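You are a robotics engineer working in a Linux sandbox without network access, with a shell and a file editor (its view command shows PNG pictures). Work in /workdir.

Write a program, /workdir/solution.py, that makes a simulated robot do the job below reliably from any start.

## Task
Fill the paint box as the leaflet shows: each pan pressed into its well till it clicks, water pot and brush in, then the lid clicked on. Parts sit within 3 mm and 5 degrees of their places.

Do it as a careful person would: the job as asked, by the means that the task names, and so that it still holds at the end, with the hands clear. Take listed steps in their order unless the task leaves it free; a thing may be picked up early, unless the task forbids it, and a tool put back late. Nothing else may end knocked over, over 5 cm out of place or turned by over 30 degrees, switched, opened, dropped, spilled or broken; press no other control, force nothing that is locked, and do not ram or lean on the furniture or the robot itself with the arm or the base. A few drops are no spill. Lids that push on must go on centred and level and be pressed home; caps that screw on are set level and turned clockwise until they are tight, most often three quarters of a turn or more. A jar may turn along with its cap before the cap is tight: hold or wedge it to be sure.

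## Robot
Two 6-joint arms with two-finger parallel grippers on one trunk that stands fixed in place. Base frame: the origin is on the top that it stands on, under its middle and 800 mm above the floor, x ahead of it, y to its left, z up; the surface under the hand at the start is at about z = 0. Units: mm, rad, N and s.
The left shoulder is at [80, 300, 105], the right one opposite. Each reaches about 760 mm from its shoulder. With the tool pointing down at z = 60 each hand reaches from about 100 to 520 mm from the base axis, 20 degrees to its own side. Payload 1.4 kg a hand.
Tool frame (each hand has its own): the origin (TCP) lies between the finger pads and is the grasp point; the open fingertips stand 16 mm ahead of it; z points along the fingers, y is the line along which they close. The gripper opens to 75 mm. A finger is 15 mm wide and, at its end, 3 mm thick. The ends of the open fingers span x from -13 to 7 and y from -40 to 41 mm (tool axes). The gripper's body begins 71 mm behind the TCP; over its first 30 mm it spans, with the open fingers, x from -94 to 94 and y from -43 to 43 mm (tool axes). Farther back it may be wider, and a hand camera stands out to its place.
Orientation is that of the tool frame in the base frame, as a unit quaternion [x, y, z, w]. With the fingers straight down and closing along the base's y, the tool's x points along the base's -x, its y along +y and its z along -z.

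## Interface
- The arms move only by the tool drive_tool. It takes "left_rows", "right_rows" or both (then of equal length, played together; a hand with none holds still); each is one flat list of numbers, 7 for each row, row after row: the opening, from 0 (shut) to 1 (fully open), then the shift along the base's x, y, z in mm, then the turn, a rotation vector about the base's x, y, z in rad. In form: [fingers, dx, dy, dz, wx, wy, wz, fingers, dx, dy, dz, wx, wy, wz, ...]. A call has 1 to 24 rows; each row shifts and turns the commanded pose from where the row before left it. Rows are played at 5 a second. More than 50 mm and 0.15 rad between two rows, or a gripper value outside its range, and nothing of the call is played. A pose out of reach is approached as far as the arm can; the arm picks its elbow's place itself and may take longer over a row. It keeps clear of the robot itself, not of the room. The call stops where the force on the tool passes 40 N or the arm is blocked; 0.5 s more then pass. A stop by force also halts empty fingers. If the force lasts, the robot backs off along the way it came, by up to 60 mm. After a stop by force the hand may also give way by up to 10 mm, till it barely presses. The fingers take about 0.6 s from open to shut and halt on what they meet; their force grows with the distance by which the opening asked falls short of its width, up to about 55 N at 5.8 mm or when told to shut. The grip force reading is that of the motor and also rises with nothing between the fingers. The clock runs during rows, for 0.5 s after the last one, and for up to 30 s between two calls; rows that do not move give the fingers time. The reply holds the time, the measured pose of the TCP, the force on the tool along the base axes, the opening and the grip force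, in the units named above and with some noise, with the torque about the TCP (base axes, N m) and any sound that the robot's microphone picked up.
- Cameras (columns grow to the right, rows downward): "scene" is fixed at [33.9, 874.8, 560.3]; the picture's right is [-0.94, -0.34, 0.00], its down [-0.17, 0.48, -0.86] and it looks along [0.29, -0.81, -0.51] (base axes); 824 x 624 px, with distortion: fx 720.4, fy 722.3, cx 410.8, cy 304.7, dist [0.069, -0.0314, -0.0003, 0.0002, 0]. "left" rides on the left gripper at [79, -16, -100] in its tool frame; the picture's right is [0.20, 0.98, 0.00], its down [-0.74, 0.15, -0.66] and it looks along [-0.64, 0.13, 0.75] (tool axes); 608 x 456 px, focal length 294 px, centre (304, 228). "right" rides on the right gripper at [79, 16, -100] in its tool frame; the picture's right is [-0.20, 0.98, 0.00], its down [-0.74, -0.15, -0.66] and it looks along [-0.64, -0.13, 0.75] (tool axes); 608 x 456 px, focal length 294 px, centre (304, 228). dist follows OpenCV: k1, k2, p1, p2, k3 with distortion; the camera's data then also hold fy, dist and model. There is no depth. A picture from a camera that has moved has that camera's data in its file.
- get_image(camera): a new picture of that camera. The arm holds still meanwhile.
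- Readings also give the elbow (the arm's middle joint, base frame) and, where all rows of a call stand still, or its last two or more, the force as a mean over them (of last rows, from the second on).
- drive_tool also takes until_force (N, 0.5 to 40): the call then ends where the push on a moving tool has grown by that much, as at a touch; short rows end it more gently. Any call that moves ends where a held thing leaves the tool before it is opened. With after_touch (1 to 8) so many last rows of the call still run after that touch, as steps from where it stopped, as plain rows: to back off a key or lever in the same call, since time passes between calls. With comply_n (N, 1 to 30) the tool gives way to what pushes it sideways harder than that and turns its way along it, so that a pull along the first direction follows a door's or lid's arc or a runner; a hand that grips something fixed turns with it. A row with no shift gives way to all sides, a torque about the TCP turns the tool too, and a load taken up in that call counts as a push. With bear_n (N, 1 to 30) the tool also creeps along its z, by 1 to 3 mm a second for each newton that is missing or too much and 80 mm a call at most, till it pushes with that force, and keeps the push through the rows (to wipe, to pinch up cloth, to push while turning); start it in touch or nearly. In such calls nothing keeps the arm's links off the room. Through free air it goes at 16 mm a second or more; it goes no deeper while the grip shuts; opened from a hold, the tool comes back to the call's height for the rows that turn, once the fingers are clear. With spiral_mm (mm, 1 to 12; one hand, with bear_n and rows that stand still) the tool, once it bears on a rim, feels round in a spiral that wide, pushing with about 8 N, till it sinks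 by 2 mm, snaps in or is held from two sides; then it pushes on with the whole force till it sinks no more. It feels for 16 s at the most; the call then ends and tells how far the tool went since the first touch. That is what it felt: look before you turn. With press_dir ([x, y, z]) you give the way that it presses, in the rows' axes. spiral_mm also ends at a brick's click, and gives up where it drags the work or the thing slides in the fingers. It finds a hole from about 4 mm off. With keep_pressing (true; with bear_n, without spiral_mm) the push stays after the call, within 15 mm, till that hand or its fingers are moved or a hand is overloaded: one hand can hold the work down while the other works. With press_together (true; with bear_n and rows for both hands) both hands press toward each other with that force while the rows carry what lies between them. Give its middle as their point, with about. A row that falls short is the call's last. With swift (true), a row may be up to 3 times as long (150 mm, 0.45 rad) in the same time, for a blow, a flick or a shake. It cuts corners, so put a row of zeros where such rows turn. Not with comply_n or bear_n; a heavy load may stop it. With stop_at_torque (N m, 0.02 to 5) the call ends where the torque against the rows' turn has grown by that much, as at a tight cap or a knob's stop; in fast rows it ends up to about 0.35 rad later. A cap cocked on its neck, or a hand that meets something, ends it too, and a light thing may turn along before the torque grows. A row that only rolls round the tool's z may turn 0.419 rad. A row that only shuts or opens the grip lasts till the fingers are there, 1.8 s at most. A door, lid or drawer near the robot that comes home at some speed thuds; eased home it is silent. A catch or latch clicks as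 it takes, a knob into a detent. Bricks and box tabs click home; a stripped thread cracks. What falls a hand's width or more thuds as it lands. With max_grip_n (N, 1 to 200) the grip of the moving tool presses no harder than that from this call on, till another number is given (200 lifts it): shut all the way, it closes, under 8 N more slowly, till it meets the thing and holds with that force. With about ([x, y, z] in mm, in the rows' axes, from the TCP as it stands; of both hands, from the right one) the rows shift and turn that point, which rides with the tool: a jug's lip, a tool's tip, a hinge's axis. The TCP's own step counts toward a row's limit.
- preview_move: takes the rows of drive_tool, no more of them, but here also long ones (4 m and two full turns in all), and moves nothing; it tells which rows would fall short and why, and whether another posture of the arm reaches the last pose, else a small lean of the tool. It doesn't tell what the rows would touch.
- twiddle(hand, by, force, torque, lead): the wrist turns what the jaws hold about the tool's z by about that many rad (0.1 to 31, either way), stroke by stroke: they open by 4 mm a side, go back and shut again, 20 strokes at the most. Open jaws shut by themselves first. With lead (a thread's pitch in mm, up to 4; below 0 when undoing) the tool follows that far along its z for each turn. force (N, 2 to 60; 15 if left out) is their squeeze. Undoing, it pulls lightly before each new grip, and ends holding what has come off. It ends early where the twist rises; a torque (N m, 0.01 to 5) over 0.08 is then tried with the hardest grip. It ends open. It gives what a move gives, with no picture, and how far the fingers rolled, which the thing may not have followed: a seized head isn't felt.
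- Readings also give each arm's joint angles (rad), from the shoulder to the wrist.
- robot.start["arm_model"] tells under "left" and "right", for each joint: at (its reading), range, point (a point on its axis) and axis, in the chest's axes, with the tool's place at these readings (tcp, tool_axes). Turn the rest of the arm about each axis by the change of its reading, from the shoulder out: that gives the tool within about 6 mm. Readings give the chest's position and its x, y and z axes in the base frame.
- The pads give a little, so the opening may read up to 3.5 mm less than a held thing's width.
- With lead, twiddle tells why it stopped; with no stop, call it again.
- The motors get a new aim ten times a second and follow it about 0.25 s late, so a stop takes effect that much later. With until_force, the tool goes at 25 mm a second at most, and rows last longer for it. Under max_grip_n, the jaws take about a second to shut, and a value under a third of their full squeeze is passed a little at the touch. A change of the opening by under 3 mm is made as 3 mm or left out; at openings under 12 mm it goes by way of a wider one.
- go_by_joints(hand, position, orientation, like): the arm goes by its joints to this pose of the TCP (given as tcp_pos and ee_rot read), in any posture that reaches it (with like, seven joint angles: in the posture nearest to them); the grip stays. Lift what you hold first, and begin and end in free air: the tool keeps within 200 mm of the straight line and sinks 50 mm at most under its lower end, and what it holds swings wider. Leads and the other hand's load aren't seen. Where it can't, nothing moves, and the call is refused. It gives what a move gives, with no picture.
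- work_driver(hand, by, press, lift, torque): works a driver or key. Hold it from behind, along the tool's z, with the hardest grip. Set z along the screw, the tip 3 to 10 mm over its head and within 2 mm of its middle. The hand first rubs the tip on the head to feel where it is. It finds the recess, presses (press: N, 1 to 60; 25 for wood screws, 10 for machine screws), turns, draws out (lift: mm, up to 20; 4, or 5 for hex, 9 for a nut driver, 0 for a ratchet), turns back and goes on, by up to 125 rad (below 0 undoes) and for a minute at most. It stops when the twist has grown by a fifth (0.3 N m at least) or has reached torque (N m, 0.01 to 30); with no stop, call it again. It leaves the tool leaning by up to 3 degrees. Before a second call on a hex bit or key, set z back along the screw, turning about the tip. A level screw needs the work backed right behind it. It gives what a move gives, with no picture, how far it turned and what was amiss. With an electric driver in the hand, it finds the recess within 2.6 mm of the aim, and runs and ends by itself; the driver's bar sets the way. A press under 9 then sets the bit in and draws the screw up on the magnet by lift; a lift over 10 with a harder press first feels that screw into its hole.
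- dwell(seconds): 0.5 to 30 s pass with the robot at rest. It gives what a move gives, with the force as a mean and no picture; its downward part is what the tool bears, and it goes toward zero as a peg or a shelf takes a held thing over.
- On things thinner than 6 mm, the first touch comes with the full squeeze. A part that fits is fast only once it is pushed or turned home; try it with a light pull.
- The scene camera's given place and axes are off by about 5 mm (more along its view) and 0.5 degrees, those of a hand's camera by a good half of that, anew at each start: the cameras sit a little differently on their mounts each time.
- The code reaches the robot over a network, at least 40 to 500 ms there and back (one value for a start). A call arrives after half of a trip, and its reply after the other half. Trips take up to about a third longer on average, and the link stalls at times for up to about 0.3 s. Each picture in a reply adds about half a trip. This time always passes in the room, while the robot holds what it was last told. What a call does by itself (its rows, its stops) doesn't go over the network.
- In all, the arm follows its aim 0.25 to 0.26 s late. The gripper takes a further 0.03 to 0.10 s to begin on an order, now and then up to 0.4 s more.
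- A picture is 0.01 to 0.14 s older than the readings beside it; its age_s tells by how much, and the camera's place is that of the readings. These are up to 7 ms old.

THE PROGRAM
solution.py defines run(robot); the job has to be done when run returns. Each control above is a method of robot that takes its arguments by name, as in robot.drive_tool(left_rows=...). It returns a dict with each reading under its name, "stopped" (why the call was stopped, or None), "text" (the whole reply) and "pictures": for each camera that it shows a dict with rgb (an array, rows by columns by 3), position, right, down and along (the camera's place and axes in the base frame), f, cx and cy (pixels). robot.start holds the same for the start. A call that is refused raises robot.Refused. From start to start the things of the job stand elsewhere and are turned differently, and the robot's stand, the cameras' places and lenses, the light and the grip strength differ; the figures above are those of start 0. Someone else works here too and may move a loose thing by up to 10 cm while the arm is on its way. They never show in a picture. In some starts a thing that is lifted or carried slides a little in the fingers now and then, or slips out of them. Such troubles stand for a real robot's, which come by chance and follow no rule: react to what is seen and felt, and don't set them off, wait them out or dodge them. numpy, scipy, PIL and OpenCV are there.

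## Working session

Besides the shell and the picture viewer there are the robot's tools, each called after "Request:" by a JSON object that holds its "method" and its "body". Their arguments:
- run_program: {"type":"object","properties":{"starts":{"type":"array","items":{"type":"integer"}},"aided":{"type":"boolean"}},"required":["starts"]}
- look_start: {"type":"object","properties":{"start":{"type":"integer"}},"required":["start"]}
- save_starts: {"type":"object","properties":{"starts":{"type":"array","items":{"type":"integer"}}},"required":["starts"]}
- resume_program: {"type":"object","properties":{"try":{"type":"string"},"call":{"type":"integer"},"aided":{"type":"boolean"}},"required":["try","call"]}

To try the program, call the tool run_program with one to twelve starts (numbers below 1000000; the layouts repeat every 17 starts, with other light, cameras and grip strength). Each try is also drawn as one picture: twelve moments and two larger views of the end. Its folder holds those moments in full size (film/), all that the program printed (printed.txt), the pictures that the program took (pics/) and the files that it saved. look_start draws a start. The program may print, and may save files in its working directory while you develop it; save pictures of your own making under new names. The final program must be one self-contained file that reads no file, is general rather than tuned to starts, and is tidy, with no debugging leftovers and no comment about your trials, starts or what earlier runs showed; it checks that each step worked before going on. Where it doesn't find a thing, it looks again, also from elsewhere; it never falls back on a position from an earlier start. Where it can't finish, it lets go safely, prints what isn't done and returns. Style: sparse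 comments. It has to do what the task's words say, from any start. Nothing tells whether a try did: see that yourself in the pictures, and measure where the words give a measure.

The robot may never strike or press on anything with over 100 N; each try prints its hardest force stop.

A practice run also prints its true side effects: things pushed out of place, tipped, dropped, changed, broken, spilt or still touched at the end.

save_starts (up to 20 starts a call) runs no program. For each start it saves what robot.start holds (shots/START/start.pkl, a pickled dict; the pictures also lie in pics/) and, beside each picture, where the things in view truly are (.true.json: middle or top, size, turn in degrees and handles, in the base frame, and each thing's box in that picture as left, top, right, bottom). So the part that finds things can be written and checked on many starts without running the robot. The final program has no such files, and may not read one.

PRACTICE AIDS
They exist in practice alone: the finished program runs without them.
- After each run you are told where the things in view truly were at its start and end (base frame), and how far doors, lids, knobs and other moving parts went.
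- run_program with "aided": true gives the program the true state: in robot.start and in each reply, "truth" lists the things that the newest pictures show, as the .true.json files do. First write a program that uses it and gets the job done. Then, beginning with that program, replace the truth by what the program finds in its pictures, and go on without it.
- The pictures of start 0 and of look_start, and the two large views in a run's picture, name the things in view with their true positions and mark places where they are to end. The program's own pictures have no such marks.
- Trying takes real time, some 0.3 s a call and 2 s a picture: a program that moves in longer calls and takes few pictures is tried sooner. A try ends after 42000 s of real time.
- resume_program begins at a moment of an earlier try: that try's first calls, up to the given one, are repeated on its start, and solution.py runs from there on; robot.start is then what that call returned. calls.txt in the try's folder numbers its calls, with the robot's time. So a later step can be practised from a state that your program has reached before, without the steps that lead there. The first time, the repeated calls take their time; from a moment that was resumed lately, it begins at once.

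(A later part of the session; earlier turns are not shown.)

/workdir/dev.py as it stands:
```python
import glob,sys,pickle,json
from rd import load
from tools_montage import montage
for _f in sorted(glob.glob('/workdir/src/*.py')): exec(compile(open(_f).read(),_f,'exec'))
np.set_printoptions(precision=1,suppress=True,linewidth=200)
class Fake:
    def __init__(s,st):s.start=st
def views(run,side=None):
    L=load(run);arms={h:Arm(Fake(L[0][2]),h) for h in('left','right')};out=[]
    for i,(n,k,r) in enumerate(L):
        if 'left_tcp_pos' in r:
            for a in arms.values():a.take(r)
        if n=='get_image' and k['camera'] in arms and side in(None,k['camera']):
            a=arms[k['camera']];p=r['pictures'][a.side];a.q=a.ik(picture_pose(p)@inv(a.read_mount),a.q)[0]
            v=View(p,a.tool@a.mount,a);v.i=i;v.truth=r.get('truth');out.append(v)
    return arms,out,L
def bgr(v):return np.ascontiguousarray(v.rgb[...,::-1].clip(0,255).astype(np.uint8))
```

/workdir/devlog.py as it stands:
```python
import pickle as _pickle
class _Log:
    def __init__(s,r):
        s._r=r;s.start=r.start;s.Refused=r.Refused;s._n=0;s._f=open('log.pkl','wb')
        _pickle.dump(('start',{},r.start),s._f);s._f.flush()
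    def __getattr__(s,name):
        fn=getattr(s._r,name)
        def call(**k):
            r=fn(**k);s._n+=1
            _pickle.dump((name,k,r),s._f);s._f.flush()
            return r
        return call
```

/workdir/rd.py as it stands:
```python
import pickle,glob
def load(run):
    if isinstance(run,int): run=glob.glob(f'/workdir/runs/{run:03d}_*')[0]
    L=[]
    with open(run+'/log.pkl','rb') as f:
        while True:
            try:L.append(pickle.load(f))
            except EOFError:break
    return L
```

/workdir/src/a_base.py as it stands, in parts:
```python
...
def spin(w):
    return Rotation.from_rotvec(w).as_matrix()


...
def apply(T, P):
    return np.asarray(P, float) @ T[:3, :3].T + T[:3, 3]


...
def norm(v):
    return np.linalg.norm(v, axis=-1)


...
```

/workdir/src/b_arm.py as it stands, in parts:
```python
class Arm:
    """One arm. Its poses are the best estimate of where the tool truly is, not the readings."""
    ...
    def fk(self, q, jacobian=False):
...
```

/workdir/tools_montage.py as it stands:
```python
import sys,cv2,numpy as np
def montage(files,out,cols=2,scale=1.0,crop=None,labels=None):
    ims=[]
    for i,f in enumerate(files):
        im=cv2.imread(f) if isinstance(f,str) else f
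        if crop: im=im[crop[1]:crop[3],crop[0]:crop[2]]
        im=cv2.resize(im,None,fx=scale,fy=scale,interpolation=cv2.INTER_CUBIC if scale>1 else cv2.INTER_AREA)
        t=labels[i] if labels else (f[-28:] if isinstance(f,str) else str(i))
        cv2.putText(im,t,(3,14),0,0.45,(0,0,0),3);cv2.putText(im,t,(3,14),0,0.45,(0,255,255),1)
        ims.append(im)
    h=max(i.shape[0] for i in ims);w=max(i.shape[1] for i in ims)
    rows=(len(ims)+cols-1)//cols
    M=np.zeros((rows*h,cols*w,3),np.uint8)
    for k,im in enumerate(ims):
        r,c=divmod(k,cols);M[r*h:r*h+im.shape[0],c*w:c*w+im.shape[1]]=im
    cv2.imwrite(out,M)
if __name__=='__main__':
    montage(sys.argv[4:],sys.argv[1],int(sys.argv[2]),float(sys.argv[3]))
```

```bash
cd /workdir; cat > t12.py <<'E'
from dev import *
out,st=pickle.load(open('runs/011_start26/probe.pkl','rb'));a=Arm(Fake(st),'left')
Q=np.array([o[0] for o in out]);bad=np.array(['every row' not in o[1] for o in out]);print(bad.sum(),len(bad))
for o in [o for o in out if 'every row' not in o[1]][:4]:print(o[1])
T=a.fk(Q)
def elbow(q):
    d=q-a.zero;return a.points[0]+spin(a.axes[0]*d[0])@(a.points[1]-a.points[0]+spin(a.axes[1]*d[1])@(a.points[2]-a.points[1])), a.points[0]+spin(a.axes[0]*d[0])@(a.points[1]-a.points[0])
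def segd(P,A,B):
    t=np.clip((P-A)@(B-A)/((B-A)@(B-A)),0,1);return norm(P-A-t[:,None]*(B-A))
body=np.array([(x,y,z) for x in(-85,-40,0,40,85) for y in(-30,30) for z in(-80,-110)]+[(0,y,0) for y in(-25,25)]+[(-45,0,-170),(-45,0,-230)],float)
rows=[]
for q,t,b in zip(Q,T,bad):
    e,s=elbow(q);P=apply(t,body);base=a.points[0]
    rows.append((b,segd(P,s,e).min(),segd(P,base*[1,1,0],np.r_[base[:2],105]).min(),segd(P,np.zeros(3),np.array([0,0,100.])).min(),*t[:3,3],q[1],q[2]))
R=np.array(rows);m=np.minimum(R[:,1],R[:,2])
for r in R[np.argsort(m)][:70:2]:print(r)
print('bad with large dist');print(R[(R[:,0]>0)&(m>55)])
print(R[np.argsort(R[:,3])][:10])
E
python t12.py
```

```text
128 330
left hand would fall short: row 6 (row 6: the arm would meet the robot's body; short by 30.0 mm and 0.506 rad; no clear posture reaches the last pose from here; it does with the tool turned by [-0.506, -0.087, -0.017] rad about the base axes)
left hand would fall short: row 6 (row 6: the arm would meet the robot's body; short by 15.0 mm and 0.035 rad; no clear posture reaches the last pose from here)
left hand would fall short: row 6 (row 6: the arm would meet the robot's body; short by 5.0 mm and 0.105 rad; no clear posture reaches the last pose from here; it does with the tool turned by [-0.227, -0.105, -0.07] rad about the base axes)
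left hand would fall short: row 6 (row 6: the arm would meet the robot's body; short by 18.0 mm and 0.14 rad; no clear posture reaches the last pose from here; it does with the tool turned by [-0.262, 0.017, -0.017] rad about the base axes)
[  1.    3.1  20.1 222.8 174.2 198.8  52.2  -0.9   2.7]
[  1.    4.8  14.7 251.4 150.2 261.6  55.5  -0.7   2.6]
[  1.    6.5  10.4 249.5 114.2 292.8  32.4  -0.9   2.7]
[  1.    6.9  16.8 279.3 135.6 367.6  17.4  -0.8   2.8]
[  1.    7.3  16.3 254.2 137.1 333.6  16.7  -0.8   2.8]
[  1.    8.1  28.2 210.6 110.9 301.2  78.7  -0.7   2.5]
[  1.    9.6  13.9 232.4 110.1 256.7  30.7  -0.5   2.7]
[  1.   22.8  11.4 220.2 162.5 219.3  40.6  -1.    2.7]
[  1.   11.8  29.7 228.6 101.3 253.   22.5  -0.4   2.6]
[  1.   13.1  51.  179.2 106.2 262.9  79.9  -0.1   2.4]
[  1.   13.9  20.7 312.1 129.6 312.6  25.   -0.4   2.6]
[  1.   14.1  40.7 293.1 104.5 377.4  92.7  -0.8   2.5]
[  1.   16.5  44.5 195.1 115.5 265.4  74.2  -0.8   2.5]
[  1.   17.   27.7 293.7 178.6 270.1  57.   -0.6   2.5]
[  1.   18.3  21.5 316.3 147.7 348.4  63.   -1.1   2.6]
[  1.   18.7  35.7 242.6 100.5 283.4  50.4  -0.2   2.5]
[  1.   19.6  44.2 168.1 139.8 226.3  76.8  -0.6   2.5]
[  1.   20.2  32.4 284.6 123.4 334.6  16.5  -0.4   2.7]
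[  1.   20.7  25.1 241.2 125.9 295.6  40.7  -1.2   2.7]
[  1.   21.9  30.2 277.  174.9 339.1  46.5  -0.7   2.6]
[  1.   22.3  72.9 343.7 121.5 340.4  75.5  -0.    2.3]
[  1.   22.6  49.4 284.  122.4 348.7  57.7  -0.5   2.5]
[  1.   23.8  36.4 205.5 149.5 228.7  43.   -0.4   2.5]
[  1.   24.5  33.3 268.8 110.7 297.4  15.4  -0.4   2.7]
[  1.   24.7  31.4 285.7 165.8 343.1  35.6  -1.1   2.8]
[  1.   26.   32.4 251.4 123.  257.6  21.   -0.2   2.5]
[  0.   26.7  38.1 214.6 201.7 224.8  47.   -0.8   2.7]
[  1.   27.1  39.3 255.7 148.7 274.6  35.6  -0.8   2.7]
[  1.   27.7  43.9 326.9 108.8 334.7  93.   -0.9   2.4]
[  1.   28.9  46.9 217.9 181.5 195.4  88.1  -0.7   2.5]
[  1.   30.2  42.6 336.7 102.1 373.2  16.3  -0.6   2.7]
[  1.   30.5  31.9 184.5 100.6 261.8  56.3  -0.7   2.6]
[  1.   31.1  35.1 337.4 211.8 322.8  29.1  -0.8   2.7]
[  0.   33.3  74.3 267.6 173.  299.5  96.6  -0.5   2.3]
[  1.   35.7  33.9 290.3 108.3 330.5  41.5  -0.5   2.6]
bad with large dist
[[  1.   65.2  82.8 357.6 157.2 370.9  62.5  -0.8   2.5]
 [  1.   81.7  95.1 328.9 163.6 375.3  88.7  -0.6   2.5]
 [  1.  221.1 306.5  88.7  98.1 -28.   97.5   0.4   1.4]
 [  1.  172.9 190.3  36.1 147.2  32.5  18.9   0.    2.4]
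 [  1.  101.8 109.7 120.9 112.3 181.   45.7   0.2   2.2]
 [  1.   77.1  94.2 338.7 169.1 348.2  61.2  -0.6   2.5]
 [  1.   61.9  77.6 266.1 170.9 302.5  73.   -0.9   2.5]
 [  1.  139.5 187.9  52.2 137.1 103.3  22.7   0.5   1.9]
 [  1.   64.1  97.2 113.7 118.6 182.7  56.2  -0.    2.2]
 [  1.  235.1 261.9  32.7 103.4 -27.   65.8  -0.    2.2]
 [  1.   56.8  73.2 227.  177.  221.4  73.   -1.2   2.7]
 [  1.   58.8  75.2 294.4 168.6 350.7  32.   -0.5   2.6]
 [  1.   75.4  89.1 290.6 172.4 334.4  82.6  -0.9   2.5]
 [  1.  183.1 198.9  32.4  95.4   5.3  21.3  -0.2   2.5]
 [  1.   73.1  88.3 282.5 185.6 286.3  54.6  -0.5   2.6]
 [  1.  226.5 247.1  16.   98.3 -35.7  35.5   0.1   2.2]
 [  1.   73.9  91.7 229.6 173.9 239.9  59.4  -0.8   2.6]
 [  1.  167.2 185.1  68.7  95.7  -2.1  22.9  -0.    2.3]
 [  1.   66.1  77.1 182.9 101.9 207.7  91.8  -0.8   2.5]
 [  1.   73.9  75.7 123.6 118.5 218.7  16.4  -0.1   2.6]
 [  1.   76.9  92.8 379.4 160.8 374.5  69.3  -0.6   2.5]
 [  1.   77.9  93.5 318.8 178.  377.   82.1  -0.9   2.5]
 [  1.  155.6 172.6  34.1 141.4  21.5  64.8  -0.1   2.4]
 [  1.   71.4  89.7 237.3 178.3 256.3  15.9  -0.5   2.7]
 [  1.   57.3  71.8 300.5 175.2 357.1  80.7  -1.1   2.6]
 [  1.   60.4  71.6 325.1 143.  349.   43.   -0.6   2.5]
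 [  1.   61.3  71.5 303.2 149.3 377.4  77.3  -0.8   2.5]
 [  1.  189.5 209.2  30.4  96.9  54.9  16.7  -0.1   2.3]
 [  1.   55.6  74.4 208.  145.8 216.9  19.3  -0.8   2.7]
 [  1.  218.  235.7  23.6 120.7  48.1  26.6   0.4   1.9]
 [  1.   58.5  74.  331.8 110.9 376.8  24.2  -0.2   2.5]
 [  1.  153.5 230.1  67.5 100.4  18.3  32.7   0.6   1.6]
 [  1.  237.4 263.5  33.6 104.2 -17.   77.4  -0.    2.1]
 [  1.   56.7  58.2 358.  104.3 367.9  58.6  -0.4   2.5]
 [  1.   63.2  75.6 177.6 115.8 190.   76.1  -0.9   2.6]]
[[  1.  226.5 247.1  16.   98.3 -35.7  35.5   0.1   2.2]
 [  1.  218.  235.7  23.6 120.7  48.1  26.6   0.4   1.9]
 [  0.  188.5 216.4  29.   91.2  29.8  36.4   0.3   1.9]
 [  1.  189.5 209.2  30.4  96.9  54.9  16.7  -0.1   2.3]
 [  1.  183.1 198.9  32.4  95.4   5.3  21.3  -0.2   2.5]
 [  1.  235.1 261.9  32.7 103.4 -27.   65.8  -0.    2.2]
 [  1.  237.4 263.5  33.6 104.2 -17.   77.4  -0.    2.1]
 [  1.  155.6 172.6  34.1 141.4  21.5  64.8  -0.1   2.4]
 [  1.  172.9 190.3  36.1 147.2  32.5  18.9   0.    2.4]
 [  0.  228.1 256.9  41.6 111.8  19.7  30.7   0.2   2. ]]
```

```bash
cd /workdir && cat >> t12.py <<'E'
print('----')
E_=np.array([elbow(q) for q in Q]);base=a.points[0]
def sd(P,A,B):
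    t=np.clip(((P-A)*(B-A)).sum(-1)/((B-A)**2).sum(-1),0,1);return norm(P-A-t[:,None]*(B-A))
def dist(p):
    P=T[:,:3,:3]@np.array(p,float)+T[:,:3,3]
    return np.minimum(sd(P,E_[:,1],E_[:,0]),sd(P,base*[1,1,0],np.r_[base[:2],105])),norm(P[:,:2])
near=T[:,1,3]>150
res=[]
for p in itertools.product(range(60,141,10),range(-40,21,10),range(-150,-49,10)):
    d=dist(p)[0];th=np.sort(d[near&bad])[-4];res.append(((d[near&~bad]<th).sum(),p,round(th)))
print(sorted(res)[:8],(near&~bad).sum())
p=sorted(res)[0][1];d=dist(p)[0]
for i in np.where(near&bad)[0][np.argsort(-d[near&bad])][:8]:print(round(d[i]),T[i,:3,3],Q[i],[round(dist(x)[0][i]) for x in((-90,0,-80),(0,0,0),(-45,0,-170))],out[i][1][35:110])
d2=dist(p)[1]
for i in np.where(~near)[0][np.argsort(d2[~near])][:36]:print(int(bad[i]),round(d2[i]),(T[i]@[*p,1])[:3],end=' | ')
E
python t12.py | sed -n '/----/,$p'
```

```text
----
[(np.int64(71), (60, 10, -50), 128), (np.int64(72), (60, 10, -60), 128), (np.int64(72), (60, 20, -80), 132), (np.int64(73), (60, 0, -70), 128), (np.int64(73), (60, 10, -80), 128), (np.int64(73), (60, 10, -70), 129), (np.int64(73), (60, 20, -90), 134), (np.int64(73), (60, 20, -70), 131)] 105
135 [178.3 256.3  15.9] [-0.2 -0.5  2.7  1.   1.4  1.3] [117, 126, 124] row 6: the arm would meet the robot's body; short by 19.0 mm and 0.297 rad;
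133 [173.9 239.9  59.4] [ 0.6 -0.8  2.6  1.2  1.4 -1.5] [126, 118, 147] row 6: the arm would meet the robot's body; short by 17.0 mm and 0.279 rad;
129 [112.3 181.   45.7] [0.9 0.2 2.2 1.4 1.6 1. ] [193, 126, 206] row 6: the arm would meet the robot's body; short by 6.0 mm and 0.035 rad; 
128 [157.2 370.9  62.5] [-0.9 -0.8  2.5  1.3  1.6  1.6] [105, 110, 143] row 6: the arm would meet the robot's body; short by 30.0 mm and 0.506 rad;
127 [139.3 233.6  44.2] [ 0.9 -0.8  2.6  1.3  1.4 -1.6] [97, 103, 129] 6 (row 5: the arm would meet the robot's body; short by 19.0 mm and 0.314 r
126 [193.7 330.   51.8] [-0.7 -1.3  2.8  1.1  1.5  1.4] [90, 131, 95] 5, 6 (row 4: the arm would meet the robot's body; short by 6.0 mm and 0.122
124 [145.8 216.9  19.3] [ 0.7 -0.8  2.7  1.   1.2 -1.4] [124, 119, 117] 6 (row 5: the arm would meet the robot's body; short by 13.0 mm and 0.157 r
123 [118.5 218.7  16.4] [ 1.6 -0.1  2.6  1.1  1.7 -0.9] [144, 100, 152] 6 (row 5: the arm would meet the robot's body; short by 20.0 mm and 0.314 r
0 64 [61.7 17.8 90.6] | 0 67 [ 62.2  24.3 125.2] | 0 69 [ 49.   48.1 117. ] | 0 71 [34.3 62.4 79.9] | 0 81 [ 80.4 -11.2  82.1] | 0 86 [85.4  9.5 43.5] | 0 86 [85.4 10.1 62.8] | 0 86 [ 80.7  30.7 119.1] | 0 107 [54.6 92.4 74. ] | 0 108 [ 97.4  46.3 135.4] | 0 115 [114.4   5.2  81.4] | 0 115 [103.1 -50.2  93. ] | 0 115 [108.6  37.9 152.8] | 0 116 [ 77.8  85.5 113. ] | 1 116 [98.3 61.  98.8] | 0 122 [78.1 94.2 34.8] | 0 123 [121.7  17.8  78.2] | 0 123 [ 62.5 106.3  93.5] | 0 126 [120.9  34.9  54.6] | 0 126 [122.3 -30.9 116. ] | 0 129 [115.5  58.1  69.9] | 0 130 [ 96.7  86.3 113.3] | 0 130 [ 89.8  94.4 127.1] | 0 133 [ 80.  106.7 102. ] | 0 134 [ 42.6 126.9  86.3] | 0 137 [ 53.2 126.5  61.8] | 0 137 [106.   87.2 119.4] | 0 138 [ 78.5 112.9 126.2] | 0 138 [ 87.6 106.8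  64.8] | 0 139 [109.   85.9  75.4] | 0 140 [119.5  72.  131.6] | 0 140 [131.9  46.2  71.8] | 0 140 [134.4 -38.6 140.3] | 0 142 [140.   21.1 106.4] | 0 142 [123.4  69.7 134.5] | 0 142 [ 57.7 129.6  97. ] | 
```

```bash
cd /workdir && cat >> t12.py <<'E'
print('====')
def dist3(p):
    P=T[:,:3,:3]@np.array(p,float)+T[:,:3,3]
    return [sd(P,E_[:,1],E_[:,0]),sd(P,base*[1,1,0],np.r_[base[:2],105]),sd(P,np.zeros(3),np.array([0,0,60.]))]
G=list(itertools.product(range(-130,171,20),range(-120,121,20),range(-210,11,20)));D=np.array([dist3(p) for p in G])
th=D[:,:,~bad].min(2);left=bad.copy()
for it in range(7):
    c=((D<th[:,:,None])&left).sum(2)*(th<75);i,k=np.unravel_index(c.argmax(),c.shape);print(G[i],k,th[i,k].round(),c[i,k]);left&=~(D[i,k]<th[i,k])
print(left.sum())
E
python t12.py | sed -n '/====/,$p'; python - <<'E'
import cv2
from tools_montage import montage
im=cv2.imread('/workdir/shots/0/pics/000_scene.png')[90:400,100:400]
o=[im]
for s in (3,9,12):
    o.append(cv2.imread(f'/workdir/shots/{s}/pics/000_scene.png'))
o[0]=cv2.resize(im,None,fx=2,fy=2)
montage([ (255*(x/255.)**.6).astype('uint8') for x in o],'/workdir/tmp/m.png',2)
E
```

```text
0 64 [61.7 17.8 90.6] | 0 67 [ 62.2  24.3 125.2] | 0 69 [ 49.   48.1 117. ] | 0 71 [34.3 62.4 79.9] | 0 81 [ 80.4 -11.2  82.1] | 0 86 [85.4  9.5 43.5] | 0 86 [85.4 10.1 62.8] | 0 86 [ 80.7  30.7 119.1] | 0 107 [54.6 92.4 74. ] | 0 108 [ 97.4  46.3 135.4] | 0 115 [114.4   5.2  81.4] | 0 115 [103.1 -50.2  93. ] | 0 115 [108.6  37.9 152.8] | 0 116 [ 77.8  85.5 113. ] | 1 116 [98.3 61.  98.8] | 0 122 [78.1 94.2 34.8] | 0 123 [121.7  17.8  78.2] | 0 123 [ 62.5 106.3  93.5] | 0 126 [120.9  34.9  54.6] | 0 126 [122.3 -30.9 116. ] | 0 129 [115.5  58.1  69.9] | 0 130 [ 96.7  86.3 113.3] | 0 130 [ 89.8  94.4 127.1] | 0 133 [ 80.  106.7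 102. ] | 0 134 [ 42.6 126.9  86.3] | 0 137 [ 53.2 126.5  61.8] | 0 137 [106.   87.2 119.4] | 0 138 [ 78.5 112.9 126.2] | 0 138 [ 87.6 106.8  64.8] | 0 139 [109.   85.9  75.4] | 0 140 [119.5  72.  131.6] | 0 140 [131.9  46.2  71.8] | 0 140 [134.4 -38.6 140.3] | 0 142 [140.   21.1 106.4] | 0 142 [123.4  69.7 134.5] | 0 142 [ 57.7 129.6  97. ] | ====
(70, -20, -130) 0 71.0 63
(-10, 40, -50) 0 75.0 28
(10, -40, -70) 0 67.0 20
(-110, -40, -70) 2 64.0 8
(-10, -80, 10) 2 34.0 2
(-10, 60, -70) 0 68.0 2
(-130, 40, -90) 2 63.0 1
4
```

View /workdir/tmp/m.png

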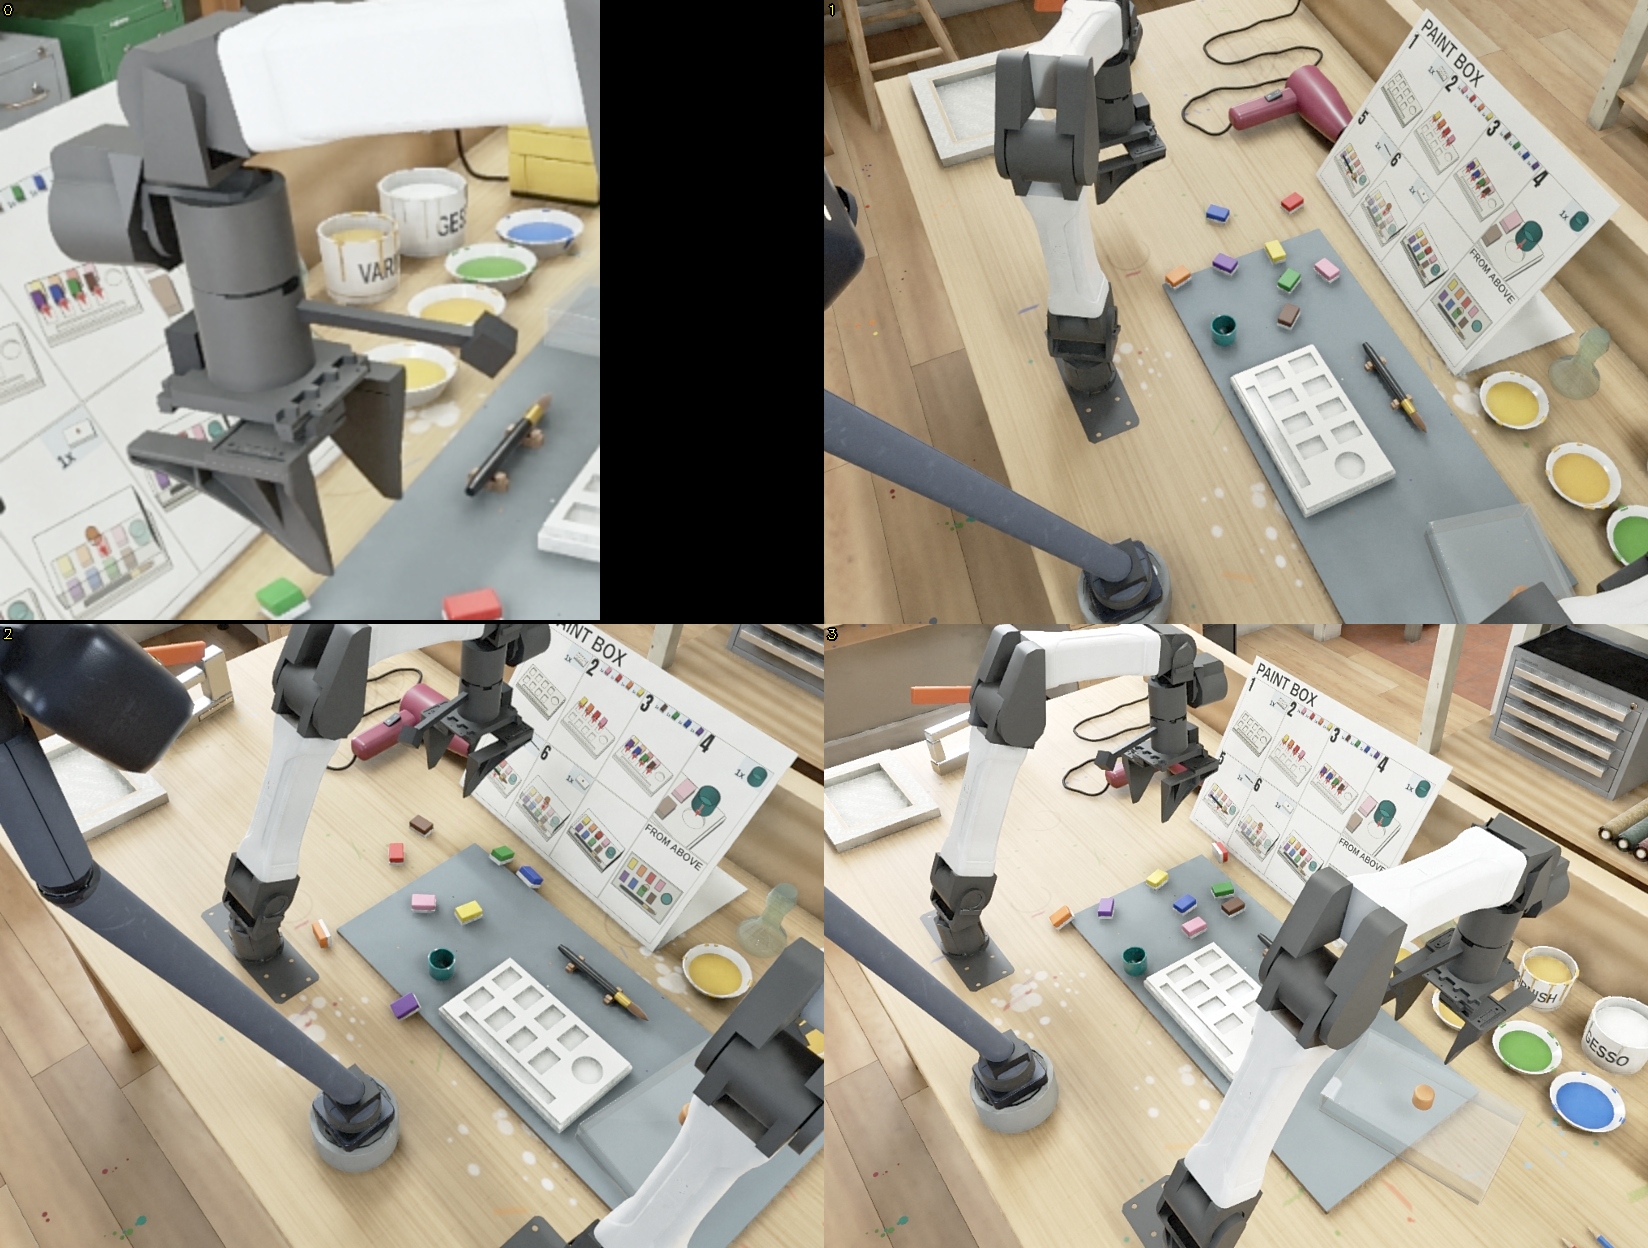

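```bash
cd /workdir && df -h /workdir | tail -1; du -sh runs
cat src/[a-d]*.py devlog.py exp7.py > solution.py
```

```text
/dev/vda        252G  2.2G   79G   3% /
526M	runs
```

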